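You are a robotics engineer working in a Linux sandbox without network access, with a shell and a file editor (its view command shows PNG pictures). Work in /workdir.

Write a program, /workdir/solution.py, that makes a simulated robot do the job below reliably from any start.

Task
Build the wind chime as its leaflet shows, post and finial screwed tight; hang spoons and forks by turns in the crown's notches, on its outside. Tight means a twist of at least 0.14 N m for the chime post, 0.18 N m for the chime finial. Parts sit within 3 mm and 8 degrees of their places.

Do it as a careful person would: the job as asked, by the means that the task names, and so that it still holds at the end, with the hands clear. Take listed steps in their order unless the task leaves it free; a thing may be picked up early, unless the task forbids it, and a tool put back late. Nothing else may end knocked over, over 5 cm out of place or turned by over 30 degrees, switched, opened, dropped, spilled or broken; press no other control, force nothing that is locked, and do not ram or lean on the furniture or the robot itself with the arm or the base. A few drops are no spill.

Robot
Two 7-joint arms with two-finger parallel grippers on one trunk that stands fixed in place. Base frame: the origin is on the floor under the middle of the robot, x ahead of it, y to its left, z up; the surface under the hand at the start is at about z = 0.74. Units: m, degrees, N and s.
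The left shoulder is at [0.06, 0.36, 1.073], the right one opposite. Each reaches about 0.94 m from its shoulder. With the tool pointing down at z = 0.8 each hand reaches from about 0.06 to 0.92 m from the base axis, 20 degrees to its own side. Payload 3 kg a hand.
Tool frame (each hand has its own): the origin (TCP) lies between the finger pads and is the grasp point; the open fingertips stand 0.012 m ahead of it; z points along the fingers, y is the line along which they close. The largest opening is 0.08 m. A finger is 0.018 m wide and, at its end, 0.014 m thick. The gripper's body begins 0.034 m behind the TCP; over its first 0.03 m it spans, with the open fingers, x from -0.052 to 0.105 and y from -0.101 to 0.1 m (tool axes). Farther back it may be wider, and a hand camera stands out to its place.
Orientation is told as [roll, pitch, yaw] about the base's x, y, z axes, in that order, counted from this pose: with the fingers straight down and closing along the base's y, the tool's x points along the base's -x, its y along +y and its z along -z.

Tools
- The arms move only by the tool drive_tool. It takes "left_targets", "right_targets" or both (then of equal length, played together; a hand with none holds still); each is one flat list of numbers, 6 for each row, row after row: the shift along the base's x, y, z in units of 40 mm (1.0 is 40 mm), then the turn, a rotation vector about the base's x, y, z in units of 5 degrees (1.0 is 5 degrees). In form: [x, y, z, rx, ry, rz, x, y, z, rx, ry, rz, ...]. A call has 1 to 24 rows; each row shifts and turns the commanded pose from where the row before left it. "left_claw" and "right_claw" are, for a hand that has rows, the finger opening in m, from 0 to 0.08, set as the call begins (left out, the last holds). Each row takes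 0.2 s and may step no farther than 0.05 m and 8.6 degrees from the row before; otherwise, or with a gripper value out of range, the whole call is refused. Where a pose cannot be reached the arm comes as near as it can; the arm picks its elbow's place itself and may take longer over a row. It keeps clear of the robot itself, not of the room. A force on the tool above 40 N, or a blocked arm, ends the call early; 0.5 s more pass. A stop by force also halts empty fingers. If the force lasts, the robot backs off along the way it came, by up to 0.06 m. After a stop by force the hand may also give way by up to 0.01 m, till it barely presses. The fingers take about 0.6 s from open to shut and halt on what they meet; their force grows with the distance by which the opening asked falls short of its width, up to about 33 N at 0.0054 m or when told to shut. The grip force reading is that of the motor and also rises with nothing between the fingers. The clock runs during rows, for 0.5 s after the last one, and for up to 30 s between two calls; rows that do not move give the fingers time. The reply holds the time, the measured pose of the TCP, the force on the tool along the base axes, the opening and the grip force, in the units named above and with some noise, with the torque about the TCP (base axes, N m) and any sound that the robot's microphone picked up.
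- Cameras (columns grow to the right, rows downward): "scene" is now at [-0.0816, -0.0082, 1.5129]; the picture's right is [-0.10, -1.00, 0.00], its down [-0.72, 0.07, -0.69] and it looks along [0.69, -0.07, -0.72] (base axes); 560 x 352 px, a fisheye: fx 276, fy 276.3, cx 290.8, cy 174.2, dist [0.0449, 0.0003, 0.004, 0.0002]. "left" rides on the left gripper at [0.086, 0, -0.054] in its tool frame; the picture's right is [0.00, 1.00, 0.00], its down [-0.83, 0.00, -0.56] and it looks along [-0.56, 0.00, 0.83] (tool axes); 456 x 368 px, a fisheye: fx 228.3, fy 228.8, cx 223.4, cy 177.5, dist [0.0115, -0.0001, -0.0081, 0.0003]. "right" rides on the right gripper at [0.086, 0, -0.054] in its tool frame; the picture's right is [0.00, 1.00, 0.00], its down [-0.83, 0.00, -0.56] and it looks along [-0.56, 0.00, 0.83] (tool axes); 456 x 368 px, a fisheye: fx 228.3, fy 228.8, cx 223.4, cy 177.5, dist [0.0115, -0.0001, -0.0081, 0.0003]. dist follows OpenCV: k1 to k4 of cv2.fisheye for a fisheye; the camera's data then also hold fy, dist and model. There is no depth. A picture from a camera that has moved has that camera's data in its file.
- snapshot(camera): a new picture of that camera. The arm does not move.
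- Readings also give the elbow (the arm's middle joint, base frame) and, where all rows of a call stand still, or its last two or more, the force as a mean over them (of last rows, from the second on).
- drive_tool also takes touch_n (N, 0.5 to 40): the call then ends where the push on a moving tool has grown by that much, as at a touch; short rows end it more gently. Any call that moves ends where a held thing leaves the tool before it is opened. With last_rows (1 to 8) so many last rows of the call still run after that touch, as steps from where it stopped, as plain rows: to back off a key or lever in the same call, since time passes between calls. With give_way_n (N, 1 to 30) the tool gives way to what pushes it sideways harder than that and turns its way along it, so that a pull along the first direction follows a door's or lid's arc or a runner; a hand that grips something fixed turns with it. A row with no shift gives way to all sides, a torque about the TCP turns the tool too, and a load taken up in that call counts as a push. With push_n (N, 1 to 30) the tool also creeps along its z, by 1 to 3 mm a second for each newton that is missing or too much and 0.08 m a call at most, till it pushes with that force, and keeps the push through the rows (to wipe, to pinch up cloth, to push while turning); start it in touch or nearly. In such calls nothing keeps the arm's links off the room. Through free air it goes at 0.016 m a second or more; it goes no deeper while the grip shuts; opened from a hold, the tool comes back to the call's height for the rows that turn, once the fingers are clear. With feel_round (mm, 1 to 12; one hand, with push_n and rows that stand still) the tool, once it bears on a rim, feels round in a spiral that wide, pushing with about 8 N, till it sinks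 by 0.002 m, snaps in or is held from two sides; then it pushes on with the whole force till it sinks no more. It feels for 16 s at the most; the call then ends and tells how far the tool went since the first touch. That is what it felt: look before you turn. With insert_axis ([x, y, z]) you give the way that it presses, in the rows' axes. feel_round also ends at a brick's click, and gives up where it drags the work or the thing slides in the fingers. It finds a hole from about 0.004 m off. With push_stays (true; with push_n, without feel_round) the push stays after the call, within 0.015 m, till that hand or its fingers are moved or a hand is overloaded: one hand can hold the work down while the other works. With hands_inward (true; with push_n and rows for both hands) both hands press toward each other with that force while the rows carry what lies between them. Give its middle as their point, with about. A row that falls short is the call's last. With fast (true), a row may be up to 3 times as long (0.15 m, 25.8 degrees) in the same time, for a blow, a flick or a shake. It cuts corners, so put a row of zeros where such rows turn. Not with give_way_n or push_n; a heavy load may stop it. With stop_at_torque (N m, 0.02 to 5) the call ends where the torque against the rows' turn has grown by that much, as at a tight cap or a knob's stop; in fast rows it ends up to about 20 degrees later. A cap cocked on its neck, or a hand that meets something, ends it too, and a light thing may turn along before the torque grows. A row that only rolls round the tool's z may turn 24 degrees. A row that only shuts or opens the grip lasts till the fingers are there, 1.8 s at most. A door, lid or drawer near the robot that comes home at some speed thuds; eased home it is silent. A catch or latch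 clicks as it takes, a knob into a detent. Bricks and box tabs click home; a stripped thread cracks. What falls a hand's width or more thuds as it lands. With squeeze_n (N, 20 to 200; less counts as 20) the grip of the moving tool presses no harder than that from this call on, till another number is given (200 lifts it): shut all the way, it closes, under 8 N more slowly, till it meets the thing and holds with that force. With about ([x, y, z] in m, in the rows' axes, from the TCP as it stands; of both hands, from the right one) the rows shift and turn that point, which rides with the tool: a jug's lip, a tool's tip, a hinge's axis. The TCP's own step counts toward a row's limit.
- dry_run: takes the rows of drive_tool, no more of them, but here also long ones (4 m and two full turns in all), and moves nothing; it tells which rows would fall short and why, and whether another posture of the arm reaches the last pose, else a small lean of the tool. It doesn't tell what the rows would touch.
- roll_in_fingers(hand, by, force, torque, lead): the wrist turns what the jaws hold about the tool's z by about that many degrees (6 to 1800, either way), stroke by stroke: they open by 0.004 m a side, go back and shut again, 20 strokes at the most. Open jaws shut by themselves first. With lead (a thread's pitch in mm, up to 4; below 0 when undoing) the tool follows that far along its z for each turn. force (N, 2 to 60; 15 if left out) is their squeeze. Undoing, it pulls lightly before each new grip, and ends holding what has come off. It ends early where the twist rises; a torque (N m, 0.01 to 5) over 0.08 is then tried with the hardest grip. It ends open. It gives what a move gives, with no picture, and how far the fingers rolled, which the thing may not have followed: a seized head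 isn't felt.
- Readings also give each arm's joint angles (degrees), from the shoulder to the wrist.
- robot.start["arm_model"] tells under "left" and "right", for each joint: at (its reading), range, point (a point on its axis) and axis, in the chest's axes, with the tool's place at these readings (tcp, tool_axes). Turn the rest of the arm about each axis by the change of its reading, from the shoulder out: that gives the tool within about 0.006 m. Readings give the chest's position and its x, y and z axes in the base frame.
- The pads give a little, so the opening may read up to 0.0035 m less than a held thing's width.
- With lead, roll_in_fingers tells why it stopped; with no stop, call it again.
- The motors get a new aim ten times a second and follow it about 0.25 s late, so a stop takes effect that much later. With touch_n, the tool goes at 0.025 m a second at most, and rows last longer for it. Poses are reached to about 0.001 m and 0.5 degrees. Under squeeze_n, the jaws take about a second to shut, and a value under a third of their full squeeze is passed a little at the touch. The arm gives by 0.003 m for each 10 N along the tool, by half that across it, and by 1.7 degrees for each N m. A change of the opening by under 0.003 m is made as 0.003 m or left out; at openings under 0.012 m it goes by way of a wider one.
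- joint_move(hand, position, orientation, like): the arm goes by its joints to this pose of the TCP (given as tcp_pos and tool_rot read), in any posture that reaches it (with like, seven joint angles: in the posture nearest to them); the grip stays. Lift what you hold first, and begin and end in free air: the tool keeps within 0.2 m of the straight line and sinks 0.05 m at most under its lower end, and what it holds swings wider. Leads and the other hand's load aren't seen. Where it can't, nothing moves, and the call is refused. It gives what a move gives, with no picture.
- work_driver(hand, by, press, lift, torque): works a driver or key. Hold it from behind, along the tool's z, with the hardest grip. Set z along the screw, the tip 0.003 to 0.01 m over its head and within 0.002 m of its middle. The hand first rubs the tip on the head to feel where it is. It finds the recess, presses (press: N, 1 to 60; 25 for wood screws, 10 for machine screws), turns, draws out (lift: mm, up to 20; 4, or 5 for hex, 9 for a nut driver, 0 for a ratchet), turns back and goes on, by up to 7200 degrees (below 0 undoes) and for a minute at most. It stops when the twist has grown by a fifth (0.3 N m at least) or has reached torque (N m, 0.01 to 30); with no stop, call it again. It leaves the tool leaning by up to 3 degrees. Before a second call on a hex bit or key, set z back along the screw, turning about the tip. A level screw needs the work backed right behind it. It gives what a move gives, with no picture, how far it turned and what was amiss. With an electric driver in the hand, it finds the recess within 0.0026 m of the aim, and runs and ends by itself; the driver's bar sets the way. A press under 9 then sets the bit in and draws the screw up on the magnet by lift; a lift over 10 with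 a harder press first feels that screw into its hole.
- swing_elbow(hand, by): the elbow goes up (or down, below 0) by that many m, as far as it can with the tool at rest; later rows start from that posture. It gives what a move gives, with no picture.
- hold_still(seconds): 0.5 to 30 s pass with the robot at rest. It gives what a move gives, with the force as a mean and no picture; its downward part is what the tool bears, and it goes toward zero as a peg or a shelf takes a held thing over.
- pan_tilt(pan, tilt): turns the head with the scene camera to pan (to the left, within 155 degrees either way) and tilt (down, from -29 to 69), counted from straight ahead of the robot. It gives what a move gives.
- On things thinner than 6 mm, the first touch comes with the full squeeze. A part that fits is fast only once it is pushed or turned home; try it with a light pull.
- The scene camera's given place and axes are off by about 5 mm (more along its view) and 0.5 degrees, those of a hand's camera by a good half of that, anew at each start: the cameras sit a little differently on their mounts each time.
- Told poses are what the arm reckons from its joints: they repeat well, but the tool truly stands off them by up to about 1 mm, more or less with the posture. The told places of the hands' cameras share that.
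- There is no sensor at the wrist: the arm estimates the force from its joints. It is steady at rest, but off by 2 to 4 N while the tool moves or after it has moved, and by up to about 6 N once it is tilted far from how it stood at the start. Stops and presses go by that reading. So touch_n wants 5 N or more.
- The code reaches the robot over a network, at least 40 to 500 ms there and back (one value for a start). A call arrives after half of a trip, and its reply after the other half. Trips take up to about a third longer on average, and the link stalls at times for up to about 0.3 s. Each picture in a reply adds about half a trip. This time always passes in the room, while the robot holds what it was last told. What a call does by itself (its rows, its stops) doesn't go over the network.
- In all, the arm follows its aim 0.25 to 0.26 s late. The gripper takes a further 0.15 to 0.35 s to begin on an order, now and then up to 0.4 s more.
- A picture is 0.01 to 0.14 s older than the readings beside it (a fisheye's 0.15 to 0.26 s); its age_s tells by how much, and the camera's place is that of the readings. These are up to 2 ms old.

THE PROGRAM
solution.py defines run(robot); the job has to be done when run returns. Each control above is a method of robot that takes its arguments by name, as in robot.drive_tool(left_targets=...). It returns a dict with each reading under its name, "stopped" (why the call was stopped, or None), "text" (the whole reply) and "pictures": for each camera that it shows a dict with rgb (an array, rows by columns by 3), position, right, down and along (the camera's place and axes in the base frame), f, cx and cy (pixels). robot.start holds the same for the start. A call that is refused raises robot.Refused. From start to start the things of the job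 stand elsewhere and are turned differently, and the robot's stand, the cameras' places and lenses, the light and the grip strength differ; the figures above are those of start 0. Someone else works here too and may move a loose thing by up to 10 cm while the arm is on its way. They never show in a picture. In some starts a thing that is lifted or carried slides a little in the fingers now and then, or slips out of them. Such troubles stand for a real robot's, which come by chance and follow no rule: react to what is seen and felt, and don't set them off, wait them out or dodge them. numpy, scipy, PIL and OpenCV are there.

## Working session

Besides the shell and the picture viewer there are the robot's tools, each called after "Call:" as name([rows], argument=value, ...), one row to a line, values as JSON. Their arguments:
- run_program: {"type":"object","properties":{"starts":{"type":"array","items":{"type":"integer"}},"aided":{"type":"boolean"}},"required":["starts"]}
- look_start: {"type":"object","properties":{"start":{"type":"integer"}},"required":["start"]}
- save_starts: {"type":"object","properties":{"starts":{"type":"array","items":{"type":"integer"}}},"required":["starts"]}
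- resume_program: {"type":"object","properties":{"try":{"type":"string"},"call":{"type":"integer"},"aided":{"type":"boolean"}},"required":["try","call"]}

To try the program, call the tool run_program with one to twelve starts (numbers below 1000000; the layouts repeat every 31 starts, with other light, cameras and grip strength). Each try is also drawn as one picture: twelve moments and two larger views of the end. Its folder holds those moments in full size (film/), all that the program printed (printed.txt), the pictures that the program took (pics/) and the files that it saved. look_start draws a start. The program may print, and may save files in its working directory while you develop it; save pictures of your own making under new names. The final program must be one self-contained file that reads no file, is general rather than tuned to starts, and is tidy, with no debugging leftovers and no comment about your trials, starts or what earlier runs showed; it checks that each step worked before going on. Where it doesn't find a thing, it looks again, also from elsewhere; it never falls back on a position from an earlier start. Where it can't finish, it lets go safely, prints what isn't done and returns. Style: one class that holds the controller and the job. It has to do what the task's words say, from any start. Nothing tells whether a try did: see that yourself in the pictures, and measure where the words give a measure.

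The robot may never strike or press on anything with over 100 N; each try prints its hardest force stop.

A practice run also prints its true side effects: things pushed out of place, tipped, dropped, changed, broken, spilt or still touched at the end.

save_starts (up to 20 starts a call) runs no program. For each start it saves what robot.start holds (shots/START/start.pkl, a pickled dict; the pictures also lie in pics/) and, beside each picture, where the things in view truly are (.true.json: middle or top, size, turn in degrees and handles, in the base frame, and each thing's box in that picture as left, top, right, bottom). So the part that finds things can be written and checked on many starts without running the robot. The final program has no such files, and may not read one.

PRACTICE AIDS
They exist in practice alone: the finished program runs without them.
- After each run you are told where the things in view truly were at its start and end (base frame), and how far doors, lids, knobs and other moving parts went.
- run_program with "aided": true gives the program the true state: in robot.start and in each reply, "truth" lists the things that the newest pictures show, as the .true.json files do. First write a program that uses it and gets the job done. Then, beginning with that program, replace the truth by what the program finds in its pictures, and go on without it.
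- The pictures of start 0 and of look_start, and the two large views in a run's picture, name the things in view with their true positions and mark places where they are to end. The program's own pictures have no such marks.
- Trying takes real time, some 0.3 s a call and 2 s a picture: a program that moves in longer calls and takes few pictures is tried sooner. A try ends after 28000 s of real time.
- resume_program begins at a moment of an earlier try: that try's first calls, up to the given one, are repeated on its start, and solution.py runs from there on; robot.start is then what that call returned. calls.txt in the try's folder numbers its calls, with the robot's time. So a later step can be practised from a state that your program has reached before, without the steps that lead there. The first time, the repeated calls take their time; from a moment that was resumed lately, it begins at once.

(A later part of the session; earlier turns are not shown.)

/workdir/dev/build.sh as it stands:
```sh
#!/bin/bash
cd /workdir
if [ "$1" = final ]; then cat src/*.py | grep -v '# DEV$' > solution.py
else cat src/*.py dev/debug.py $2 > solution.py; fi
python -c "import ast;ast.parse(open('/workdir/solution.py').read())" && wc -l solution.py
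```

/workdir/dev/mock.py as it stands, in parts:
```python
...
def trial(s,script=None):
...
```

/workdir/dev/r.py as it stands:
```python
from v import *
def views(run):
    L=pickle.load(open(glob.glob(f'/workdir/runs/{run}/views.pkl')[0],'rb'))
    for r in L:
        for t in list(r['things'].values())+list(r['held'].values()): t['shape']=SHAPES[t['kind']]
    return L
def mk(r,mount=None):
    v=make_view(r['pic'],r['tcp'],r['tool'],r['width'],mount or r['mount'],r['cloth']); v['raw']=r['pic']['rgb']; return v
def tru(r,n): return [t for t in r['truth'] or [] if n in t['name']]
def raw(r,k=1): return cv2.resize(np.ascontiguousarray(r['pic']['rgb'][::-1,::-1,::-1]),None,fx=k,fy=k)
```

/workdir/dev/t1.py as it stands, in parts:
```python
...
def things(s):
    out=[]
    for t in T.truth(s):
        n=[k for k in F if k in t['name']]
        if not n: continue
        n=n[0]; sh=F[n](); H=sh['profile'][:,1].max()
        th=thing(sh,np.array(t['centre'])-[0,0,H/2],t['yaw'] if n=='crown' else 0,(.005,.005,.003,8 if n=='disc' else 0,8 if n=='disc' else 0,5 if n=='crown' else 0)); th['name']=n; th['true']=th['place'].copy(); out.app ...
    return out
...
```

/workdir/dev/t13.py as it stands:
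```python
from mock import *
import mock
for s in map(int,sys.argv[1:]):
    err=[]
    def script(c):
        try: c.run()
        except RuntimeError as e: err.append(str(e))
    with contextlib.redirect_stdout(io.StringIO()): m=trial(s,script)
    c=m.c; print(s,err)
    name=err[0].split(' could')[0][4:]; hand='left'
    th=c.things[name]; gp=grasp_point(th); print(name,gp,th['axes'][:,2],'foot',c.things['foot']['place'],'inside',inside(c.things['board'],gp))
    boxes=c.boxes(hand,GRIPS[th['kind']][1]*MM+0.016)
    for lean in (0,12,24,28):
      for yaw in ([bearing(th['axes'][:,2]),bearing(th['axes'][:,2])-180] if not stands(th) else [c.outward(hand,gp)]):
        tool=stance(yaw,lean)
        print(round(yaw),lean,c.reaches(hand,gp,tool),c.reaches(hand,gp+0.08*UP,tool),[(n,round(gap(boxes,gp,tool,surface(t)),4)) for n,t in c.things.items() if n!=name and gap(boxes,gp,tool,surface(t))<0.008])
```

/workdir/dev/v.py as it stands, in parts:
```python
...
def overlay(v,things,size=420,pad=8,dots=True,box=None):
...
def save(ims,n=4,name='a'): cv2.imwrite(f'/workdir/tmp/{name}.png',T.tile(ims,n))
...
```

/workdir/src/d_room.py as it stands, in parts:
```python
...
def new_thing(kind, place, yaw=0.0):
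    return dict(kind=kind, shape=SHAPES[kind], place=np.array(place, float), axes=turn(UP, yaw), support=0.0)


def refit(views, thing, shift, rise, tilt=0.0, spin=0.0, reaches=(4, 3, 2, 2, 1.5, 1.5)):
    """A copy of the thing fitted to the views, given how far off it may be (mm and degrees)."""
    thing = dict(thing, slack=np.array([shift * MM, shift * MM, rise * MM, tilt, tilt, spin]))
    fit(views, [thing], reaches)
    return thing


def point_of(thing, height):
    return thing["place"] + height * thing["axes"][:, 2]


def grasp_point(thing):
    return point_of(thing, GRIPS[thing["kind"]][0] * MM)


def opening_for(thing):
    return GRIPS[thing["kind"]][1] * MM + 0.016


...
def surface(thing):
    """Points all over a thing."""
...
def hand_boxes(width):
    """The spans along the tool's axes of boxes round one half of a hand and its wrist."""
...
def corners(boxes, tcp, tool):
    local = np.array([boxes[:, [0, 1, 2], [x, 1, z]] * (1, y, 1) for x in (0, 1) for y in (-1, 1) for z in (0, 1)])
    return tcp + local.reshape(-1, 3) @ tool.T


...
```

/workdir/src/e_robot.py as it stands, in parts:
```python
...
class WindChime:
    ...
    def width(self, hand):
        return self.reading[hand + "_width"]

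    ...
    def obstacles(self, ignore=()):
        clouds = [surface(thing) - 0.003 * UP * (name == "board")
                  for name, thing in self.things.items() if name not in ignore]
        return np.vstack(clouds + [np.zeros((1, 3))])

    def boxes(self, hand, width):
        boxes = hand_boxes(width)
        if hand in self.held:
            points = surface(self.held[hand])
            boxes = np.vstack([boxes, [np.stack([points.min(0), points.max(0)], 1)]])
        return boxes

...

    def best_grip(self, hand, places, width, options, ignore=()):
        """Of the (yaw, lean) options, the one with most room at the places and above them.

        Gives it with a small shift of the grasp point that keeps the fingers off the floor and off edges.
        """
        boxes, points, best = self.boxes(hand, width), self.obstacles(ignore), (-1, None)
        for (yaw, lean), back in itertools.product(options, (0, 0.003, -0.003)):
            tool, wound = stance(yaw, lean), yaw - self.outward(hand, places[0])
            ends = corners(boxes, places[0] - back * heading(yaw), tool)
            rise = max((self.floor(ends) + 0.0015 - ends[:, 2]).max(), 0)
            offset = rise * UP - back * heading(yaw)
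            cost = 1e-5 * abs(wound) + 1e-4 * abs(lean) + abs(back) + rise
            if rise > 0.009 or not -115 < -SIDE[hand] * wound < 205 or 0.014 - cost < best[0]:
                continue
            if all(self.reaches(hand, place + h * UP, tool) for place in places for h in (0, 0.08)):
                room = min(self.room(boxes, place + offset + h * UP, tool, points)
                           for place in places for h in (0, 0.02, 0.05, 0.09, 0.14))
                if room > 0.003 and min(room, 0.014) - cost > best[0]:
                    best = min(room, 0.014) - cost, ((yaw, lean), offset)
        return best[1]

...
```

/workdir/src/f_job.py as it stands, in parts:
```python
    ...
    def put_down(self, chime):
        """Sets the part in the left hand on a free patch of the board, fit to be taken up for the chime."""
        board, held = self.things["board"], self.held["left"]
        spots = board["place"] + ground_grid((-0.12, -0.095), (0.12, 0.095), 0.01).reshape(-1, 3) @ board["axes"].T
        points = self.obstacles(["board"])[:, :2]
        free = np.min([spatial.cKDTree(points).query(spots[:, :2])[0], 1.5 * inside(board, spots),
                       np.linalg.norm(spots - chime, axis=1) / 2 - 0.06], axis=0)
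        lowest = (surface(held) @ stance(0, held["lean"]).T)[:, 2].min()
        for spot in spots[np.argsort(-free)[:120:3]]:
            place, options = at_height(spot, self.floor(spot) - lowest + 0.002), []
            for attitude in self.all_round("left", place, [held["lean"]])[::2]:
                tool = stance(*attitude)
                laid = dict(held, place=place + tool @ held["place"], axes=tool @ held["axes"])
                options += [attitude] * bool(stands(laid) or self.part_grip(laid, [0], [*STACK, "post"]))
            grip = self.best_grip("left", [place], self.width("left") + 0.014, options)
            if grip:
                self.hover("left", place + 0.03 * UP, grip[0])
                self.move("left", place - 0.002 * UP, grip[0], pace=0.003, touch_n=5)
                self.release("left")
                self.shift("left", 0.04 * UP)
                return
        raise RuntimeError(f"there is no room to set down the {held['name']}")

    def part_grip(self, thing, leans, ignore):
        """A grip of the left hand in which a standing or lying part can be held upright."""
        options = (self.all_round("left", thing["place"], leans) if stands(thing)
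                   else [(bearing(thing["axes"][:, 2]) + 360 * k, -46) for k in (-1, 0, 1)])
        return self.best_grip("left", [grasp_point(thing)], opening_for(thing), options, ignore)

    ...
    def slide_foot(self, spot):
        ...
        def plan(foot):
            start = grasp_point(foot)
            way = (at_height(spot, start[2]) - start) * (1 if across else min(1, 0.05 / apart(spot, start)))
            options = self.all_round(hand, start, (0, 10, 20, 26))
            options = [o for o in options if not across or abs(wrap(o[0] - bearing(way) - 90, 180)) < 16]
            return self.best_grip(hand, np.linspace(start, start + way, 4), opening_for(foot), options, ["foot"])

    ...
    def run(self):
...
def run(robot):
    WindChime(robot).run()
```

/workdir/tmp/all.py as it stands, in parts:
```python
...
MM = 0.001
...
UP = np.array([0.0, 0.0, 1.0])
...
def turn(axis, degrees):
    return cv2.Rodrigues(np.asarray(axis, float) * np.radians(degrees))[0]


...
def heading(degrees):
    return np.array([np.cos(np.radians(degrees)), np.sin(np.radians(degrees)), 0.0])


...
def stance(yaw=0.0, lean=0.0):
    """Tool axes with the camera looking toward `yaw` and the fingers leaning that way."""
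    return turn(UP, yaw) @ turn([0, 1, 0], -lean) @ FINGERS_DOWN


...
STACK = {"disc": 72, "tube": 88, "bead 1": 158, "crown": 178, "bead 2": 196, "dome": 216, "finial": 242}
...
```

```bash
cd /workdir/dev && cat > t14.py <<'E'
from mock import *
import mock
s=int(sys.argv[1]); err=[]
def script(c):
    try: c.run()
    except RuntimeError as e: err.append(str(e))
with contextlib.redirect_stdout(io.StringIO()): m=trial(s,script)
c=m.c; print(s,err, c.things['board']['place'], c.things['foot']['place'])
b=c.things['board']
for x in (-0.1,-0.05,0,0.05):
  for y in (-0.06,0,0.06):
    p=b['place']+b['axes']@[x,y,0.008]; out=''
    for a in range(-180,180,30):
        t=dict(new_thing('finial',p+0.013*(UP-heading(a))),axes=turn(heading(a+90),90))
        out+=' %4s'%(a if c.part_grip(t,[0],[*STACK,'post']) else '.')
    print(p.round(2),out)
t=dict(new_thing('finial',p+0.013*(UP-heading(0))),axes=turn(heading(90),90)); gp=grasp_point(t)
e=corners(hand_boxes(0.042),gp,stance(0,-46)); print(gp,np.sort(e[:,2])[:12])
E
python t14.py 21
```

```text
21 ['there is no room to set down the finial'] [0.7292 0.2402 0.74  ] [0.6   0.016 0.74 ]
[0.64 0.17 0.75]     .    .    .    .    .    .    .    .    .    .    .    .
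[0.63 0.23 0.75]     .    .    .    .    .    .    .    .    .    .    .    .
[0.62 0.29 0.75]     .    .    .    .    .    .    .    .    .    .    .    .
[0.69 0.17 0.75]     .    .    .    .    .    .    .    .    .    .    .    .
[0.68 0.23 0.75]     .    .    .    .    .    .    .    .    .    .    .    .
[0.67 0.29 0.75]     .    .    .    .    .    .    .    .    .    .    .    .
[0.74 0.18 0.75]     .    .    .    .    .    .    .    .    .    .    .    .
[0.73 0.24 0.75]     .    .    .    .    .    .    .    .    .    .    .    .
[0.72 0.3  0.75]     .    .    .    .    .    .    .    .    .    .    .    .
[0.79 0.19 0.75]     .    .    .    .    .    .    .    .    .    .    .    .
[0.78 0.25 0.75]     .    .    .    .    .    .    .    .    .    .    .    .
[0.77 0.31 0.75]     .    .    .    .    .    .    .    .    .    .    .    .
[0.7723 0.3065 0.761 ] [0.7462 0.7462 0.7511 0.7511 0.7511 0.7511 0.7521 0.7521 0.7566 0.7566 0.758  0.758 ]
```

```bash
cd /workdir && python - <<'E'
p='src/e_robot.py'; s=open(p).read()
s=s.replace('def best_grip(self, hand, places, width, options, ignore=()):','def best_grip(self, hand, places, boxes, options, ignore=()):')
s=s.replace('boxes, points, best = self.boxes(hand, width), self.obstacles(ignore), (-1, None)','points, best = self.obstacles(ignore), (-1, None)')
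open(p,'w').write(s)
p='src/f_job.py'; s=open(p).read()
s=s.replace('[place], self.width("left") + 0.014, options)','[place], self.boxes("left", opening_for(held)), options)')
s=s.replace(', opening_for(thing), options',', hand_boxes(opening_for(thing)), options').replace(', opening_for(foot), options',', hand_boxes(opening_for(foot)), options')
open(p,'w').write(s)
E
cd dev && time python mock.py 0 3 5 7 10 21 22 2>&1 | cut -c1-220 | grep -v '^ \|^$' | head -80; cd ..; dev/build.sh dev
```

```text
0 t1110 n397 cpu3  
3 t1108 n395 cpu3  
5 t1092 n391 cpu6  
7 t1103 n397 cpu4  
10 t1135 n409 cpu3  
21 t632 n233 cpu2  FAIL py", line 1280, in run
RuntimeError: the finial could not be grasped
22 t631 n233 cpu3  FAIL py", line 1280, in run
RuntimeError: the finial could not be grasped
1344 solution.py
real	0m23.971s
user	0m23.520s
sys	0m0.132s
```

```bash
cd /workdir && python - <<'E'
p='src/f_job.py'; s=open(p).read()
s=s.replace('''        lowest = (surface(held) @ stance(0, held["lean"]).T)[:, 2].min()
''','''        lowest = (surface(held) @ stance(0, held["lean"]).T)[:, 2].min()
        loose = [name for name in ("post", *STACK) if name not in self.built]
''').replace('self.part_grip(laid, [0], [*STACK, "post"])','self.part_grip(laid, [0], loose)')
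open(p,'w').write(s)
E
cd dev && time python mock.py 21 22 2>&1 | cut -c1-220 | grep -v '^ \|^$' | head -80; python t13.py 21 22; cd ..; dev/build.sh dev
```

```text
21 t1095 n393 cpu3  
22 t1093 n393 cpu3  
21 []
1345 solution.py
real	0m5.585s
user	0m5.723s
sys	0m0.068s
Traceback (most recent call last):
  File "/workdir/dev/t13.py", line 10, in <module>
    name=err[0].split(' could')[0][4:]; hand='left'
         ~~~^^^
IndexError: list index out of range
```

Call:
run_program(starts=[0,7,5,3], aided=true)

```text
start 0: the program ran to its end; ended at 909 s after 654 calls; force stops 0; side effects: none; picture: runs/018_start0/film.png
truly, at the start (base frame, m): chime foot middle [0.718, -0.135, 0.757], turned 70.0 degrees; clapper disc middle [0.64, 0.195, 0.756], turned -90.0 degrees; copper tube middle [0.775, 0.215, 0.783], turned -90.0 degrees; chime bead middle [0.646, 0.282, 0.75], turned -10.0 degrees; copper crown middle [0.8, 0.09, 0.757], turned -90.0 degrees; chime bead middle [0.667, 0.327, 0.75], turned 177.0 degrees; chime dome middle [0.67, 0.065, 0.761], turned -90.0 degrees; chime spoon middle [0.702, -0.295, 0.831], turned -85.0 degrees; chime fork middle [0.784, -0.316, 0.831], turned -85.0 degrees; chime spoon middle [0.707, -0.349, 0.831], turned -85.0 degrees; chime fork middle [0.789, -0.37, 0.831], turned -85.0 degrees; chime spoon middle [0.711, -0.403, 0.831], turned -85.0 degrees; chime fork middle [0.794, -0.424, 0.831], turned -85.0 degrees; chime spoon middle [0.716, -0.457, 0.831], turned -85.0 degrees; chime fork middle [0.798, -0.478, 0.831], turned -85.0 degrees; chime post middle [0.845, 0.215, 0.864], turned -90.0 degrees
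truly, at the end (base frame, m): chime foot middle [0.609, -0.078, 0.757], turned 66.0 degrees; clapper disc middle [0.61, -0.077, 0.82], turned 180.0 degrees; copper tube middle [0.609, -0.078, 0.863], turned 179.0 degrees; chime bead middle [0.609, -0.078, 0.908], turned 39.0 degrees; copper crown middle [0.61, -0.078, 0.927], turned -85.0 degrees; chime bead middle [0.61, -0.078, 0.946], turned 140.0 degrees; chime dome middle [0.609, -0.077, 0.969], turned -15.0 degrees; chime spoon middle [0.702, -0.295, 0.831], turned -85.0 degrees; chime fork middle [0.784, -0.316, 0.831], turned -85.0 degrees; chime spoon middle [0.707, -0.349, 0.831], turned -85.0 degrees; chime fork middle [0.789, -0.37, 0.831], turned -85.0 degrees; chime spoon middle [0.711, -0.403, 0.831], turned -85.0 degrees; chime fork middle [0.794, -0.424, 0.831], turned -85.0 degrees; chime spoon middle [0.716, -0.457, 0.831], turned -85.0 degrees; chime fork middle [0.798, -0.478, 0.831], turned -85.0 degrees; chime post middle [0.609, -0.078, 0.878], turned -123.0 degrees
^^^^^^^^^^^^^
  File "solution.py", line 872, in grasp
    raise RuntimeError(f"the {name} could not be grasped")
RuntimeError: the finial could not be grasped

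END cpu 14

start 7: the program ran to its end; ended at 496 s after 242 calls; force stops 3, the hardest at 40 N; side effects: none; picture: runs/018_start7/film.png
truly, at the start (base frame, m): chime foot middle [0.757, -0.097, 0.757], turned 97.0 degrees; clapper disc middle [0.635, 0.278, 0.756], turned 57.0 degrees; copper tube middle [0.775, 0.265, 0.783], turned -90.0 degrees; chime bead middle [0.718, 0.265, 0.758], turned -90.0 degrees; copper crown middle [0.8, 0.14, 0.757], turned -90.0 degrees; chime bead middle [0.564, 0.18, 0.75], turned 32.0 degrees; chime dome middle [0.67, 0.115, 0.761], turned -90.0 degrees; chime spoon middle [0.667, -0.238, 0.831], turned -83.0 degrees; chime fork middle [0.75, -0.255, 0.831], turned -83.0 degrees; chime spoon middle [0.674, -0.291, 0.831], turned -83.0 degrees; chime fork middle [0.757, -0.309, 0.831], turned -83.0 degrees; chime spoon middle [0.68, -0.345, 0.831], turned -83.0 degrees; chime fork middle [0.763, -0.363, 0.831], turned -83.0 degrees; chime spoon middle [0.687, -0.398, 0.831], turned -83.0 degrees; chime fork middle [0.77, -0.416, 0.831], turned -83.0 degrees; chime post middle [0.845, 0.265, 0.864], turned -90.0 degrees
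truly, at the end (base frame, m): chime foot middle [0.606, -0.028, 0.757], turned 101.0 degrees; clapper disc middle [0.635, 0.278, 0.756], turned 57.0 degrees; copper tube middle [0.775, 0.265, 0.783], turned -90.0 degrees; chime bead middle [0.718, 0.265, 0.758], turned -90.0 degrees; copper crown middle [0.8, 0.14, 0.757], turned -90.0 degrees; chime bead middle [0.564, 0.18, 0.75], turned 32.0 degrees; chime dome middle [0.67, 0.115, 0.761], turned -90.0 degrees; chime spoon middle [0.667, -0.238, 0.831], turned -83.0 degrees; chime fork middle [0.75, -0.255, 0.831], turned -83.0 degrees; chime spoon middle [0.674, -0.291, 0.831], turned -83.0 degrees; chime fork middle [0.757, -0.309, 0.831], turned -83.0 degrees; chime spoon middle [0.68, -0.345, 0.831], turned -83.0 degrees; chime fork middle [0.763, -0.363, 0.831], turned -83.0 degrees; chime spoon middle [0.687, -0.398, 0.831], turned -83.0 degrees; chime fork middle [0.77, -0.416, 0.831], turned -83.0 degrees; chime post middle [0.606, -0.028, 0.878], turned -119.0 degrees
olution.py", line 559, in drive
    raise RuntimeError(f"the {self.let_go(hand)} slipped out of the fingers")
RuntimeError: the disc slipped out of the fingers

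END cpu 10

start 5: the program ran to its end; ended at 109 s after 81 calls; force stops 0; side effects: none; picture: runs/018_start5/film.png
truly, at the start (base frame, m): chime foot middle [0.763, -0.027, 0.757], turned 87.0 degrees; clapper disc middle [0.596, 0.314, 0.756], turned -95.0 degrees; copper tube middle [0.772, 0.337, 0.783], turned -75.0 degrees; chime bead middle [0.672, 0.237, 0.758], turned 16.0 degrees; copper crown middle [0.827, 0.222, 0.757], turned -75.0 degrees; chime bead middle [0.716, 0.298, 0.758], turned -102.0 degrees; chime dome middle [0.708, 0.165, 0.761], turned -75.0 degrees; chime spoon middle [0.715, -0.178, 0.831], turned -95.0 degrees; chime fork middle [0.793, -0.212, 0.831], turned -95.0 degrees; chime spoon middle [0.711, -0.231, 0.831], turned -95.0 degrees; chime fork middle [0.788, -0.266, 0.831], turned -95.0 degrees; chime spoon middle [0.706, -0.285, 0.831], turned -95.0 degrees; chime fork middle [0.783, -0.32, 0.831], turned -95.0 degrees; chime spoon middle [0.701, -0.339, 0.831], turned -95.0 degrees; chime fork middle [0.779, -0.374, 0.831], turned -95.0 degrees; chime post middle [0.839, 0.355, 0.864], turned -75.0 degrees
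truly, at the end (base frame, m): chime foot middle [0.763, -0.027, 0.757], turned 87.0 degrees; clapper disc middle [0.596, 0.314, 0.756], turned -95.0 degrees; copper tube middle [0.772, 0.337, 0.783], turned -75.0 degrees; chime bead middle [0.672, 0.237, 0.758], turned 16.0 degrees; copper crown middle [0.827, 0.222, 0.757], turned -75.0 degrees; chime bead middle [0.716, 0.298, 0.758], turned -102.0 degrees; chime dome middle [0.708, 0.165, 0.761], turned -75.0 degrees; chime spoon middle [0.715, -0.178, 0.831], turned -95.0 degrees; chime fork middle [0.793, -0.212, 0.831], turned -95.0 degrees; chime spoon middle [0.711, -0.231, 0.831], turned -95.0 degrees; chime fork middle [0.788, -0.266, 0.831], turned -95.0 degrees; chime spoon middle [0.706, -0.285, 0.831], turned -95.0 degrees; chime fork middle [0.783, -0.32, 0.831], turned -95.0 degrees; chime spoon middle [0.701, -0.339, 0.831], turned -95.0 degrees; chime fork middle [0.779, -0.374, 0.831], turned -95.0 degrees; chime post middle [0.839, 0.355, 0.864], turned -75.0 degrees
^^^^^^^^^^^^^
  File "solution.py", line 872, in grasp
    raise RuntimeError(f"the {name} could not be grasped")
RuntimeError: the finial could not be grasped

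END cpu 7

start 3: the program ran to its end; ended at 95 s after 70 calls; force stops 0; side effects: none; picture: runs/018_start3/film.png
truly, at the start (base frame, m): chime foot middle [0.794, -0.169, 0.757], turned -95.0 degrees; clapper disc middle [0.694, 0.263, 0.748], turned 96.0 degrees; copper tube middle [0.772, 0.15, 0.783], turned -91.0 degrees; chime bead middle [0.608, 0.217, 0.75], turned 95.0 degrees; copper crown middle [0.795, 0.025, 0.757], turned -91.0 degrees; chime bead middle [0.669, 0.146, 0.758], turned 4.0 degrees; chime dome middle [0.664, 0.002, 0.761], turned -91.0 degrees; chime spoon middle [0.683, -0.36, 0.831], turned -118.0 degrees; chime fork middle [0.741, -0.422, 0.831], turned -118.0 degrees; chime spoon middle [0.658, -0.408, 0.831], turned -118.0 degrees; chime fork middle [0.716, -0.47, 0.831], turned -118.0 degrees; chime spoon middle [0.633, -0.456, 0.831], turned -118.0 degrees; chime fork middle [0.691, -0.518, 0.831], turned -118.0 degrees; chime spoon middle [0.608, -0.504, 0.831], turned -118.0 degrees; chime fork middle [0.666, -0.566, 0.831], turned -118.0 degrees; chime post middle [0.842, 0.149, 0.864], turned -91.0 degrees
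truly, at the end (base frame, m): chime foot middle [0.794, -0.169, 0.757], turned -95.0 degrees; clapper disc middle [0.694, 0.263, 0.748], turned 96.0 degrees; copper tube middle [0.772, 0.15, 0.783], turned -91.0 degrees; chime bead middle [0.608, 0.217, 0.75], turned 95.0 degrees; copper crown middle [0.795, 0.025, 0.757], turned -91.0 degrees; chime bead middle [0.669, 0.146, 0.758], turned 4.0 degrees; chime dome middle [0.664, 0.002, 0.761], turned -91.0 degrees; chime spoon middle [0.683, -0.36, 0.831], turned -118.0 degrees; chime fork middle [0.741, -0.422, 0.831], turned -118.0 degrees; chime spoon middle [0.658, -0.408, 0.831], turned -118.0 degrees; chime fork middle [0.716, -0.47, 0.831], turned -118.0 degrees; chime spoon middle [0.633, -0.456, 0.831], turned -118.0 degrees; chime fork middle [0.691, -0.518, 0.831], turned -118.0 degrees; chime spoon middle [0.608, -0.504, 0.831], turned -118.0 degrees; chime fork middle [0.666, -0.566, 0.831], turned -118.0 degrees; chime post middle [0.842, 0.149, 0.864], turned -91.0 degrees
^^^^^^^^^^^^^
  File "solution.py", line 872, in grasp
    raise RuntimeError(f"the {name} could not be grasped")
RuntimeError: the finial could not be grasped

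END cpu 6
```

```bash
cd /workdir/runs; for s in 0 5 3; do echo == $s; grep -v '^ *\.\|^ *view\|^  File\|^    [a-z~^]' 018_start$s/log.txt | grep -i 'finial\|close\|search' | grep -v 'cand.*0\.[0-3][0-9]* \[' | tail -22 | cut -c1-150; done; echo; tail -45 018_start7/log.txt | grep -v '^  File\|^    [a-z~^]'| cut -c1-200
```

```text
== 0
    #632 close_in left finial .
  close finial [0.5593 0.0715 0.7414] [-0.225 -0.037  0.974] 0.44
  close finial [0.5575 0.0716 0.7418] [-0.194 -0.043  0.98 ] 0.32
    #638 search left finial
   cand finial [0.553 0.071 0.74 ] 0.64 0.54 [-0.2   0.01  0.98]
   cand finial [0.553 0.071 0.74 ] 0.64 0.49 [0.97 0.03 0.24]
   cand finial [0.553 0.071 0.74 ] 0.64 0.4 [-0.19  0.97  0.13]
   cand finial [0.553 0.071 0.74 ] 0.64 0.45 [-0.63  0.77 -0.07]
   cand finial [0.553 0.071 0.74 ] 0.64 0.42 [-1.    0.09  0.03]
   cand finial [0.553 0.071 0.74 ] 0.64 0.46 [-0.75 -0.66  0.  ]
   cand finial [0.553 0.071 0.74 ] 0.64 0.41 [-0.1  -0.99 -0.04]
   cand finial [0.553 0.071 0.74 ] 0.64 0.45 [ 0.72 -0.68  0.13]
    #643 close_in left finial .
  close finial [0.5592 0.0706 0.7408] [-0.224  0.06   0.973] 0.46
  close finial [0.5586 0.0698 0.7417] [-0.244  0.103  0.964] 0.32
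    #649 search left finial
   cand finial [0.553 0.071 0.74 ] 0.63 0.48 [ 0.02 -0.05  1.  ]
   cand finial [0.553 0.071 0.74 ] 0.63 0.44 [0.97 0.05 0.23]
   cand finial [0.553 0.071 0.74 ] 0.63 0.4 [-0.79  0.62 -0.01]
   cand finial [0.553 0.071 0.74 ] 0.63 0.45 [-0.99  0.13  0.02]
   cand finial [0.553 0.071 0.74 ] 0.63 0.43 [-0.7  -0.7  -0.14]
RuntimeError: the finial could not be grasped
== 5
   cand finial [0.711 0.064 0.74 ] 0.75 0.48 [0.63 0.78 0.03]
   cand finial [0.711 0.064 0.74 ] 0.75 0.48 [ 0.08  1.   -0.03]
   cand finial [0.711 0.064 0.74 ] 0.75 0.49 [-0.76  0.63  0.17]
   cand finial [0.711 0.064 0.74 ] 0.75 0.43 [-1.   -0.01  0.06]
   cand finial [0.711 0.064 0.74 ] 0.75 0.47 [-0.75 -0.6   0.27]
   cand finial [0.711 0.064 0.74 ] 0.75 0.49 [ 0.13 -0.99 -0.02]
   cand finial [0.711 0.064 0.74 ] 0.75 0.47 [ 0.67 -0.74 -0.03]
    #68 close_in left finial .
  close finial [0.716  0.0642 0.7366] [-0.108 -0.039  0.993] 0.44
  close finial [0.7167 0.0638 0.7363] [-0.136 -0.022  0.99 ] 0.37
  close finial [0.7167 0.0637 0.7363] [-0.134 -0.01   0.991] 0.31
    #76 search left finial
   cand finial [0.711 0.064 0.74 ] 0.79 0.57 [-0.06 -0.18  0.98]
   cand finial [0.711 0.064 0.74 ] 0.79 0.46 [0.99 0.08 0.13]
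   cand finial [0.711 0.064 0.74 ] 0.79 0.46 [0.72 0.7  0.05]
   cand finial [0.711 0.064 0.74 ] 0.79 0.44 [-0.02  1.    0.05]
   cand finial [0.711 0.064 0.74 ] 0.79 0.47 [-0.76  0.63  0.18]
   cand finial [0.711 0.064 0.74 ] 0.79 0.42 [-1.    0.02  0.01]
   cand finial [0.711 0.064 0.74 ] 0.79 0.48 [-0.76 -0.57  0.31]
   cand finial [0.711 0.064 0.74 ] 0.79 0.48 [ 0.05 -1.   -0.03]
   cand finial [0.711 0.064 0.74 ] 0.79 0.48 [ 0.59 -0.79 -0.15]
RuntimeError: the finial could not be grasped
== 3
   cand finial [ 0.526 -0.033  0.74 ] 0.71 0.55 [ 0.06 -0.13  0.99]
   cand finial [ 0.526 -0.033  0.74 ] 0.71 0.42 [ 1.   -0.1  -0.02]
   cand finial [ 0.526 -0.033  0.74 ] 0.71 0.42 [0.7  0.72 0.03]
   cand finial [ 0.526 -0.033  0.74 ] 0.71 0.42 [0.02 0.98 0.19]
   cand finial [ 0.526 -0.033  0.74 ] 0.71 0.5 [-0.66  0.72  0.2 ]
   cand finial [ 0.526 -0.033  0.74 ] 0.71 0.44 [-0.99 -0.    0.13]
   cand finial [ 0.526 -0.033  0.74 ] 0.71 0.42 [-0.77 -0.64  0.02]
   cand finial [ 0.526 -0.033  0.74 ] 0.71 0.46 [-0.06 -1.   -0.04]
   cand finial [ 0.526 -0.033  0.74 ] 0.71 0.48 [ 0.68 -0.72 -0.15]
    #59 close_in left finial .
  close finial [ 0.5292 -0.0302  0.7409] [-0.084 -0.098  0.992] 0.43
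  close finial [ 0.5297 -0.0298  0.7412] [-0.095 -0.115  0.989] 0.33
    #65 search left finial
   cand finial [ 0.526 -0.03   0.74 ] 0.74 0.54 [0.01 0.06 1.  ]
   cand finial [ 0.526 -0.03   0.74 ] 0.74 0.44 [0.69 0.73 0.01]
   cand finial [ 0.526 -0.03   0.74 ] 0.74 0.45 [-0.04  0.99  0.16]
   cand finial [ 0.526 -0.03   0.74 ] 0.74 0.52 [-0.67  0.72  0.21]
   cand finial [ 0.526 -0.03   0.74 ] 0.74 0.45 [-1.  -0.   0.1]
   cand finial [ 0.526 -0.03   0.74 ] 0.74 0.4 [-0.77 -0.63  0.09]
   cand finial [ 0.526 -0.03   0.74 ] 0.74 0.46 [-0.06 -1.    0.  ]
   cand finial [ 0.526 -0.03   0.74 ] 0.74 0.48 [ 0.65 -0.76 -0.06]
RuntimeError: the finial could not be grasped

      .238 drive l t489 [0.6354, 0.2785, 0.7688] [-0.4, -0.1, -78.2] F [-0.3, -1.1, -0.2] Tz 0.29 w 0.0396 0.0 q7 -72.1
    >> 238 stops so far: 3, the hardest at 40 N
      .239 drive l t490 [0.6342, 0.2784, 0.769] [-0.3, -0.1, -78.2] F [-0.3, -1.6, 0.9] Tz 0.28 w 0.0396 0.1 q7 -72.1
    >> 239 stops so far: 3, the hardest at 40 N
      .240 drive l t492 [0.6353, 0.2785, 0.7682] [-0.4, -0.1, -78.2] F [-0.2, 0.0, -0.2] Tz 0.23 w 0.0396 0.1 q7 -72.1
    >> 240 stops so far: 3, the hardest at 40 N
      .241 drive l t494 [0.6353, 0.2785, 0.7682] [-0.3, -0.1, -78.2] F [-0.2, 0.0, -0.1] Tz 0.23 w 0.0238 19.6 q7 -72.1
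    >> 241 stops so far: 3, the hardest at 40 N
      .242 drive l t496 [0.6354, 0.2784, 0.798] [-0.4, -0.1, -78.2] F [0.0, -1.3, 0.2] Tz 0.1 w 0.0 15.5 q7 -71.8
    >> 242 stops so far: 3, the hardest at 40 N
    >> 242 stopped in row 5 (left hand): the held thing left the tool; the commanded pose is now the measured one
Traceback (most recent call last):
RuntimeError: the disc slipped out of the fingers
```

```bash
cd /workdir/dev && cat > t15.py <<'E'
from r import *
ims=[]
for run in ('018_start0','018_start5','018_start3'):
    L=[r for r in views(run) if 'close_in left finial' in r['stage'] ]
    L2=[r for r in views(run) if 'search left finial' in r['stage'] ]
    for r in L[:3]+L2[:1]:
        v=mk(r); t=r['things']['finial']; d=np.linalg.norm(v['eye']-t['place'])
        ims.append(overlay(v,[t],size=330,dots=False,box=(point_of(t,0.013),0.033*228/d)))
save(ims,4)
E
python t15.py; grep -n '>>' ../runs/018_start7/log.txt | grep -v 'stops so far' | cut -c1-220 | head -20
```

```text
217:    >> 84 stopped in row 9 (right hand): the force on the tool passed its limit at 40 N (the readings are from after the stop); the commanded pose is now the measured one
264:    >> 103 stopped in row 6 (right hand): the force on the tool passed its limit at 40 N (the readings are from after the stop); the commanded pose is now the measured one
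311:    >> 122 stopped in row 6 (right hand): the force on the tool passed its limit at 40 N (the readings are from after the stop); the commanded pose is now the measured one
430:    >> 174 stopped in row 9 (left hand): the force on the tool changed by as much as was asked; the commanded pose now lies on the row's line, as far along as the tool got
446:    >> 181 stopped in row 9 (left hand): the force on the tool changed by as much as was asked; the commanded pose now lies on the row's line, as far along as the tool got
483:    >> 197 fingers rolled: 1120.0
484:    >> 197 strokes: 7
579:    >> 242 stopped in row 5 (left hand): the held thing left the tool; the commanded pose is now the measured one
```

View /workdir/tmp/a.png

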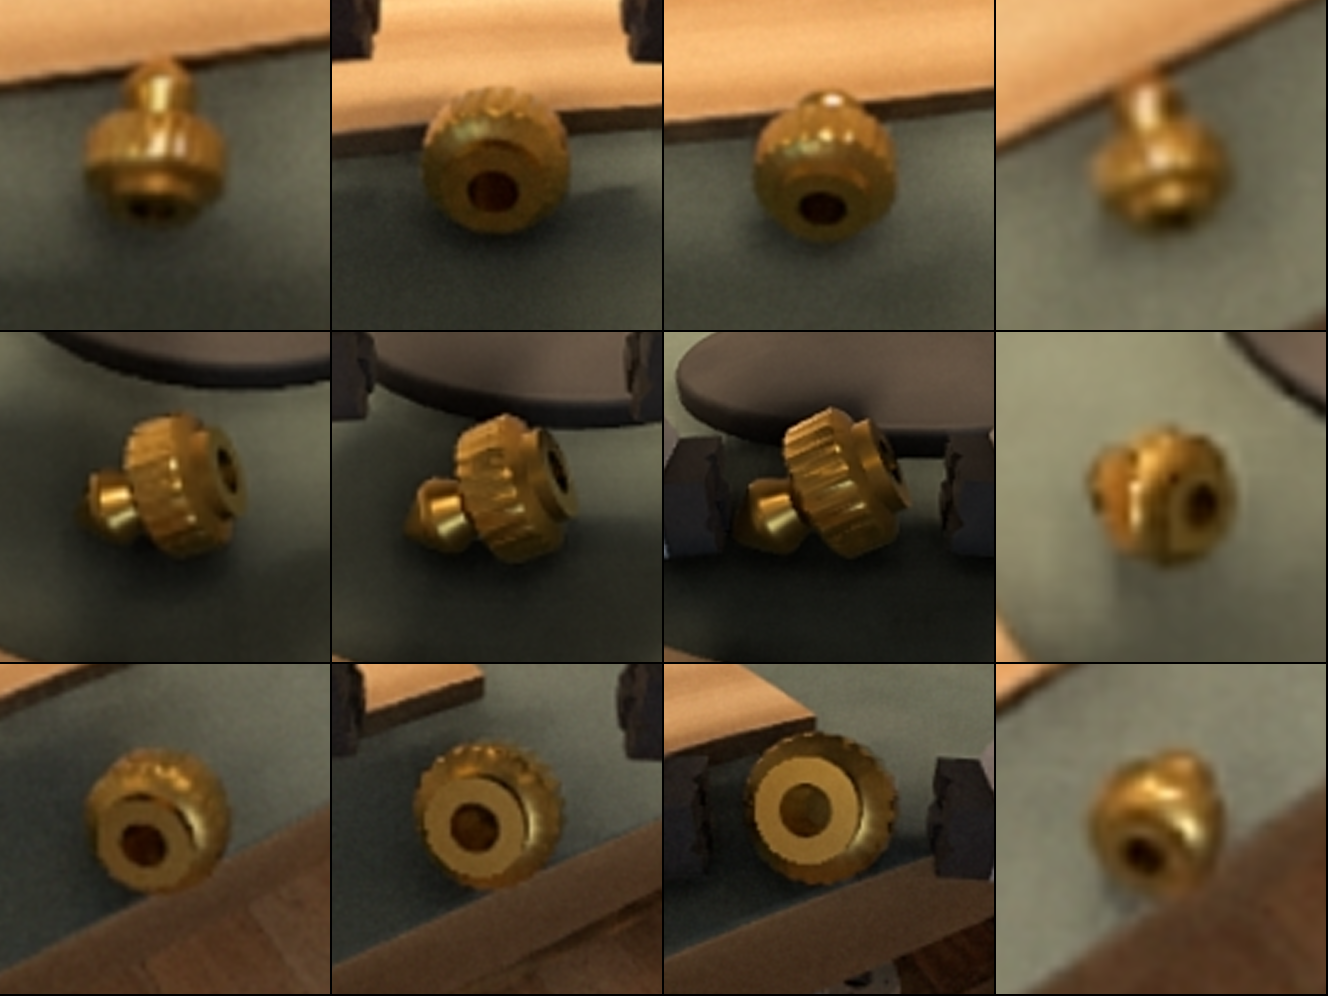

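```bash
cd /workdir/runs; grep -n -v 'stops so far\|view' 018_start7/log.txt | sed -n '/slide_foot/,/study_foot/p' | cut -c1-170 | head -120
```

```text
196: #70 slide_foot [0.6, -0.028, 0.74]
197:  #70 grasp right foot .
198:   #70 close_in right foot .
199:      .71 drive r t128 [0.7559, -0.0978, 1.0501] [-0.4, 0.2, 50.6] F [0.1, -0.2, 1.2] Tz 0.0 w 0.08 0.1 q7 -32.9
200:      .72 drive r t130 [0.756, -0.0966, 0.8511] [0.0, 0.0, 51.0] F [0.8, -2.0, 0.5] Tz -0.05 w 0.08 0.1 q7 -34.1
202:  close foot [ 0.7566 -0.0981  0.7364] [0. 0. 1.] 0.62
203:      .74 drive r t133 [0.7562, -0.097, 0.8026] [0.2, 0.1, 50.6] F [0.6, -2.2, 2.6] Tz -0.07 w 0.0236 0.1 q7 -34.5
205:  close foot [ 0.7563 -0.0979  0.7364] [0. 0. 1.] 0.54
206:      .76 drive r t136 [0.7567, -0.0979, 0.7739] [-0.1, -0.2, 50.9] F [1.6, -0.5, 6.9] Tz 0.15 w 0.0236 0.1 q7 -34.8
208:  close foot [ 0.7562 -0.0979  0.7367] [0. 0. 1.] 0.48
209:      .78 drive r t137 [0.7567, -0.0979, 0.7739] [-0.1, -0.2, 50.9] F [1.6, -0.7, 8.1] Tz 0.13 w 0.0236 0.1 q7 -34.8
210:      .79 drive r t139 [0.7567, -0.098, 0.7739] [-0.1, -0.2, 50.9] F [0.7, -1.1, 9.8] Tz 0.11 w 0.0236 0.1 q7 -34.9
211:      .80 drive r t140 [0.7566, -0.0979, 0.7739] [-0.1, -0.3, 50.8] F [2.5, -0.3, 11.2] Tz 0.08 w 0.0232 0.0 q7 -34.9
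212:      .81 drive r t141 [0.7566, -0.0979, 0.7739] [-0.1, -0.3, 50.8] F [2.5, -0.3, 11.2] Tz 0.09 w 0.0232 0.0 q7 -34.9
213:      .82 drive r t142 [0.7566, -0.0979, 0.7739] [-0.1, -0.3, 50.8] F [2.0, -0.7, 12.8] Tz 0.08 w 0.0232 0.0 q7 -34.9
214:      .83 drive r t145 [0.7562, -0.0969, 0.7742] [-0.2, -0.6, 51.0] F [5.5, 0.4, 9.1] Tz 0.15 w 0.0072 20.4 q7 -35.0
215:      .84 drive r t147 [0.6867, -0.0691, 0.7742] [-0.2, -0.6, 50.9] F [-3.0, 0.3, 3.8] Tz -0.05 w 0.0072 20.1 q7 -31.4
217:    >> 84 stopped in row 9 (right hand): the force on the tool passed its limit at 40 N (the readings are from after the stop); the commanded pose is now the measured
218:  #84 release right
219:      .85 drive r t150 [0.6867, -0.0691, 0.7742] [-0.2, -0.6, 50.9] F [0.6, -1.3, 1.8] Tz -0.06 w 0.0212 0.0 q7 -31.5
221:      .86 drive r t152 [0.6881, -0.0699, 0.8439] [-0.3, -0.7, 50.4] F [0.7, -0.6, 1.4] Tz 0.04 w 0.0212 0.1 q7 -30.3
223:  #86 confirm_chime right 8
225:  chime [ 0.6868 -0.068   0.7368] 0.69
226:  #87 park right
227:      .88 drive r t154 [0.6882, -0.0696, 1.0504] [0.0, -0.6, 50.4] F [-0.8, -1.0, 1.8] Tz -0.02 w 0.0212 0.0 q7 -28.2
229:      .89 drive r t158 [0.4201, -0.4502, 1.0502] [0.0, 0.0, 0.0] F [0.2, -0.7, 3.0] Tz 0.09 w 0.0212 0.1 q7 -1.6
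231:spot [ 0.6   -0.028  0.74 ] 0.021 0.6338958905056888
232: #89 clear_way [0.6, -0.028, 0.74]
233: #89 slide_foot [0.6, -0.028, 0.74]
234:  #89 grasp right foot .
235:   #89 close_in right foot .
236:      .90 drive r t162 [0.6867, -0.0679, 1.0503] [0.0, -0.2, 55.2] F [1.1, -1.9, 2.4] Tz 0.04 w 0.08 0.0 q7 -33.4
238:      .91 drive r t165 [0.6873, -0.0673, 0.8484] [0.1, 0.0, 55.1] F [-1.5, -0.1, 1.0] Tz 0.05 w 0.08 0.0 q7 -34.5
241:  close foot [ 0.6871 -0.068   0.7373] [-0.003  0.002  1.   ] 0.7
242:      .93 drive r t168 [0.6867, -0.0678, 0.8031] [0.0, 0.4, 54.6] F [-1.2, 0.1, 1.2] Tz -0.02 w 0.0236 0.1 q7 -34.7
245:  close foot [ 0.6869 -0.0681  0.7374] [-0.003  0.002  1.   ] 0.62
246:      .95 drive r t171 [0.6873, -0.0677, 0.7741] [-0.1, 0.0, 55.0] F [1.0, -1.9, 0.6] Tz -0.04 w 0.0236 0.0 q7 -35.3
249:  close foot [ 0.6869 -0.0682  0.7375] [-0.003  0.002  1.   ] 0.56
250:      .97 drive r t172 [0.6864, -0.0677, 0.7743] [-0.1, 0.0, 55.0] F [1.7, -1.7, 3.1] Tz -0.04 w 0.0234 0.1 q7 -35.2
252:      .98 drive r t174 [0.6864, -0.068, 0.7743] [0.0, 0.0, 55.0] F [0.8, -0.8, 5.3] Tz -0.05 w 0.0236 0.0 q7 -35.4
254:      .99 drive r t175 [0.6864, -0.068, 0.7743] [0.0, 0.0, 55.0] F [0.8, -0.7, 5.3] Tz -0.06 w 0.0236 0.1 q7 -35.4
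256:      .100 drive r t176 [0.6869, -0.0682, 0.7743] [0.0, 0.0, 55.0] F [-3.1, -1.2, 7.9] Tz 0.09 w 0.024 1.2 q7 -35.4
258:      .101 drive r t178 [0.6869, -0.0682, 0.7743] [0.0, 0.0, 55.0] F [-3.0, -1.2, 7.9] Tz 0.08 w 0.024 1.0 q7 -35.4
260:      .102 drive r t180 [0.6872, -0.0687, 0.7742] [0.0, -0.1, 54.9] F [0.6, -1.2, 6.7] Tz 0.02 w 0.0074 19.8 q7 -35.4
262:      .103 drive r t182 [0.6536, -0.0542, 0.7741] [-0.1, -0.2, 55.1] F [-3.0, -0.2, 3.0] Tz 0.06 w 0.0072 20.6 q7 -33.3
264:    >> 103 stopped in row 6 (right hand): the force on the tool passed its limit at 40 N (the readings are from after the stop); the commanded pose is now the measure
265:  #103 release right
266:      .104 drive r t184 [0.6547, -0.0552, 0.7743] [-0.1, -0.2, 55.1] F [0.1, -0.2, 1.5] Tz 0.08 w 0.0212 0.0 q7 -33.5
268:      .105 drive r t186 [0.6546, -0.0556, 0.8446] [-0.1, -0.2, 55.1] F [1.3, -2.0, 1.3] Tz 0.0 w 0.0212 0.1 q7 -32.5
270:  #105 confirm_chime right 8
272:  chime [ 0.6538 -0.0532  0.7375] 0.7
273:  #106 park right
274:      .107 drive r t188 [0.6543, -0.0548, 1.0498] [-0.1, -0.2, 55.0] F [-0.1, -0.8, 0.6] Tz 0.07 w 0.0212 0.0 q7 -30.0
276:      .108 drive r t192 [0.4206, -0.4499, 1.0491] [0.2, 0.0, 0.0] F [-0.1, 0.0, 1.2] Tz -0.03 w 0.0212 0.0 q7 -1.8
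278:spot [ 0.6   -0.028  0.74 ] 0.021 0.6338958905056888
279: #108 clear_way [0.6, -0.028, 0.74]
280: #108 slide_foot [0.6, -0.028, 0.74]
281:  #108 grasp right foot .
282:   #108 close_in right foot .
283:      .109 drive r t196 [0.6529, -0.0522, 1.0489] [-0.2, -0.2, 57.4] F [-1.3, 0.4, 2.3] Tz 0.14 w 0.08 0.0 q7 -32.2
285:      .110 drive r t198 [0.654, -0.0539, 0.8489] [0.0, 0.1, 57.4] F [-1.3, -1.1, 1.6] Tz 0.06 w 0.08 0.0 q7 -34.5
288:  close foot [ 0.6539 -0.0529  0.7374] [-0.002 -0.     1.   ] 0.7
289:      .112 drive r t200 [0.6538, -0.0527, 0.8034] [0.1, 0.3, 57.4] F [-0.7, -0.8, 3.4] Tz 0.06 w 0.0236 0.1 q7 -34.6
292:  close foot [ 0.6538 -0.0531  0.7374] [-0.002 -0.     1.   ] 0.63
293:      .114 drive r t203 [0.6539, -0.0528, 0.774] [0.0, -0.4, 57.4] F [0.1, -1.3, 3.5] Tz -0.07 w 0.0236 0.0 q7 -35.8
296:  close foot [ 0.6537 -0.0532  0.7375] [-0.002 -0.     1.   ] 0.57
297:      .116 drive r t204 [0.654, -0.0536, 0.7742] [0.0, -0.4, 57.4] F [1.1, -0.4, 4.4] Tz -0.12 w 0.0236 1.0 q7 -35.9
299:      .117 drive r t206 [0.6538, -0.0536, 0.7742] [-0.1, -0.4, 57.3] F [2.8, -1.3, 6.4] Tz -0.11 w 0.0234 0.0 q7 -35.8
301:      .118 drive r t207 [0.6538, -0.0536, 0.7742] [-0.1, -0.4, 57.3] F [2.8, -1.3, 6.4] Tz -0.12 w 0.0234 0.0 q7 -35.8
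303:      .119 drive r t208 [0.6538, -0.0536, 0.7742] [-0.1, -0.4, 57.3] F [1.5, -3.7, 8.8] Tz -0.08 w 0.0234 0.0 q7 -35.8
305:      .120 drive r t209 [0.6538, -0.0536, 0.7742] [-0.1, -0.3, 57.3] F [0.6, -4.3, 10.8] Tz -0.07 w 0.0234 0.1 q7 -35.8
307:      .121 drive r t212 [0.6537, -0.0525, 0.7741] [-0.1, -0.5, 57.2] F [-1.3, -2.2, 11.0] Tz 0.03 w 0.0072 20.1 q7 -35.7
309:      .122 drive r t214 [0.6057, -0.0316, 0.7741] [0.0, -0.2, 57.4] F [-2.2, -0.7, 5.1] Tz 0.05 w 0.0072 20.0 q7 -32.2
311:    >> 122 stopped in row 6 (right hand): the force on the tool passed its limit at 40 N (the readings are from after the stop); the commanded pose is now the measure
312:  #122 release right
313:      .123 drive r t217 [0.6057, -0.0316, 0.7741] [0.0, -0.2, 57.4] F [0.8, -2.2, 2.0] Tz 0.01 w 0.0212 0.0 q7 -32.2
315:      .124 drive r t218 [0.6078, -0.0325, 0.8443] [0.0, -0.2, 57.5] F [1.3, -2.1, 0.3] Tz -0.07 w 0.0212 0.1 q7 -31.1
317:  #124 confirm_chime right 8
319:  chime [ 0.6061 -0.0306  0.7375] 0.69
320:  #125 park right
321:      .126 drive r t221 [0.607, -0.0327, 1.0507] [0.0, -0.2, 57.4] F [-0.4, -1.4, 1.8] Tz 0.14 w 0.0212 0.0 q7 -28.3
323:      .127 drive r t225 [0.42, -0.4497, 1.0492] [-0.2, -0.3, -0.3] F [0.5, -0.9, 2.4] Tz -0.02 w 0.0212 0.1 q7 -0.1
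325:spot [ 0.6   -0.028  0.74 ] 0.021 0.6338958905056888
326: #127 study_foot right
```

```bash
cd /workdir/dev && cat > t16.py <<'E'
from r import *
def prof(p):
    return np.array([(p[0],1),(p[0],0),(p[1],0),(p[1],p[2]),(p[3],p[4]),(p[3],p[5]),(p[6],p[7]),(p[8],p[9]),(p[10],p[11]),(0,p[11])])*MM
P=np.array([3.8,9,3.5,13,7,16,4.5,20,7,26,1,34.])
D=[]
for run,hd,tilt in (('018_start0',0,90),('018_start5',60,115),('018_start3',30,115)):
    L=[r for r in views(run) if 'close_in left finial' in r['stage']][:3]
    V=[mk(r) for r in L]; c=point_of(L[-1]['things']['finial'],0.012); c[2]=0.753
    best=None
    for a in range(0,360,20):
      for tl in (90,115):
        ax=turn(heading(a+90),tl); t=dict(kind='finial',shape=dict(profile=prof(P)),place=c-0.011*ax[:,2],axes=ax)
        t=refit(V,t,3,2,6,10,(6,5,4,3,2,2,1.5))
        if best is None or t['support']>best['support']: best=t
    print(run,best['place'],best['axes'][:,2],best['support']); D.append([V,best])
def total(P,keep=False):
    s=0
    for d in D:
        t=refit(d[0],dict(d[1],shape=dict(profile=prof(P))),1,1,2,2,(2,1.5,1.5)); s+=t['support']
        if keep: d[1]=t
    return s
cur=total(P,True)
for step in (0.8,0.8,0.4,0.4,0.2):
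    for i in range(len(P)):
        for sg in (1,-1):
            Q=P.copy(); Q[i]+=sg*step; s=total(Q)
            if s>cur+0.001: P=Q; cur=total(P,True); break
    print(P.round(1),cur)
ims=[]
for V,t in D:
    print(t['place'],t['axes'][:,2],np.degrees(np.arccos(t['axes'][2,2])),t['support'])
    for v in V: ims.append(overlay(v,[t],size=330,box=(point_of(t,0.013),0.028*228/np.linalg.norm(v['eye']-t['place']))))
save(ims,3)
E
time python t16.py
```

```text
018_start0 [0.5659 0.0684 0.7544] [-0.9665  0.2496 -0.0596] 0.42901941625602114
018_start5 [0.7159 0.0524 0.7516] [0.0872 0.9953 0.0429] 0.3502730605864624
018_start3 [ 0.5203 -0.0234  0.7594] [ 0.6296 -0.6122 -0.4784] 0.4888352525460879
[ 3.8  8.2  4.3 13.   7.8 16.   3.7 20.   7.  25.2  1.8 33.2] 1.3604151774209836
[ 3.8  8.2  5.1 13.   7.8 16.   3.7 20.   7.8 25.2  1.8 32.4] 1.378525520438756
[ 4.2  8.2  4.7 13.   7.8 16.4  3.7 20.   7.8 25.2  1.8 32.4] 1.3871663287132407
[ 4.2  8.2  4.7 13.   7.8 16.4  3.7 20.   7.8 25.2  1.8 32.4] 1.3871663287132407
[ 4.2  8.4  4.5 12.8  7.6 16.2  3.7 20.   7.8 25.2  2.  32.4] 1.4239648346932081
[0.5657 0.0686 0.7551] [-0.9704  0.2341 -0.0592] 93.39293559043608 0.4707971987413233
[0.7158 0.0525 0.7521] [0.0599 0.9973 0.0416] 87.61595397609796 0.3645683857658396
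[ 0.52   -0.0226  0.7605] [ 0.5836 -0.6231 -0.5208] 121.38351754622093 0.5885992501860452
real	0m9.065s
user	0m9.169s
sys	0m0.080s
```

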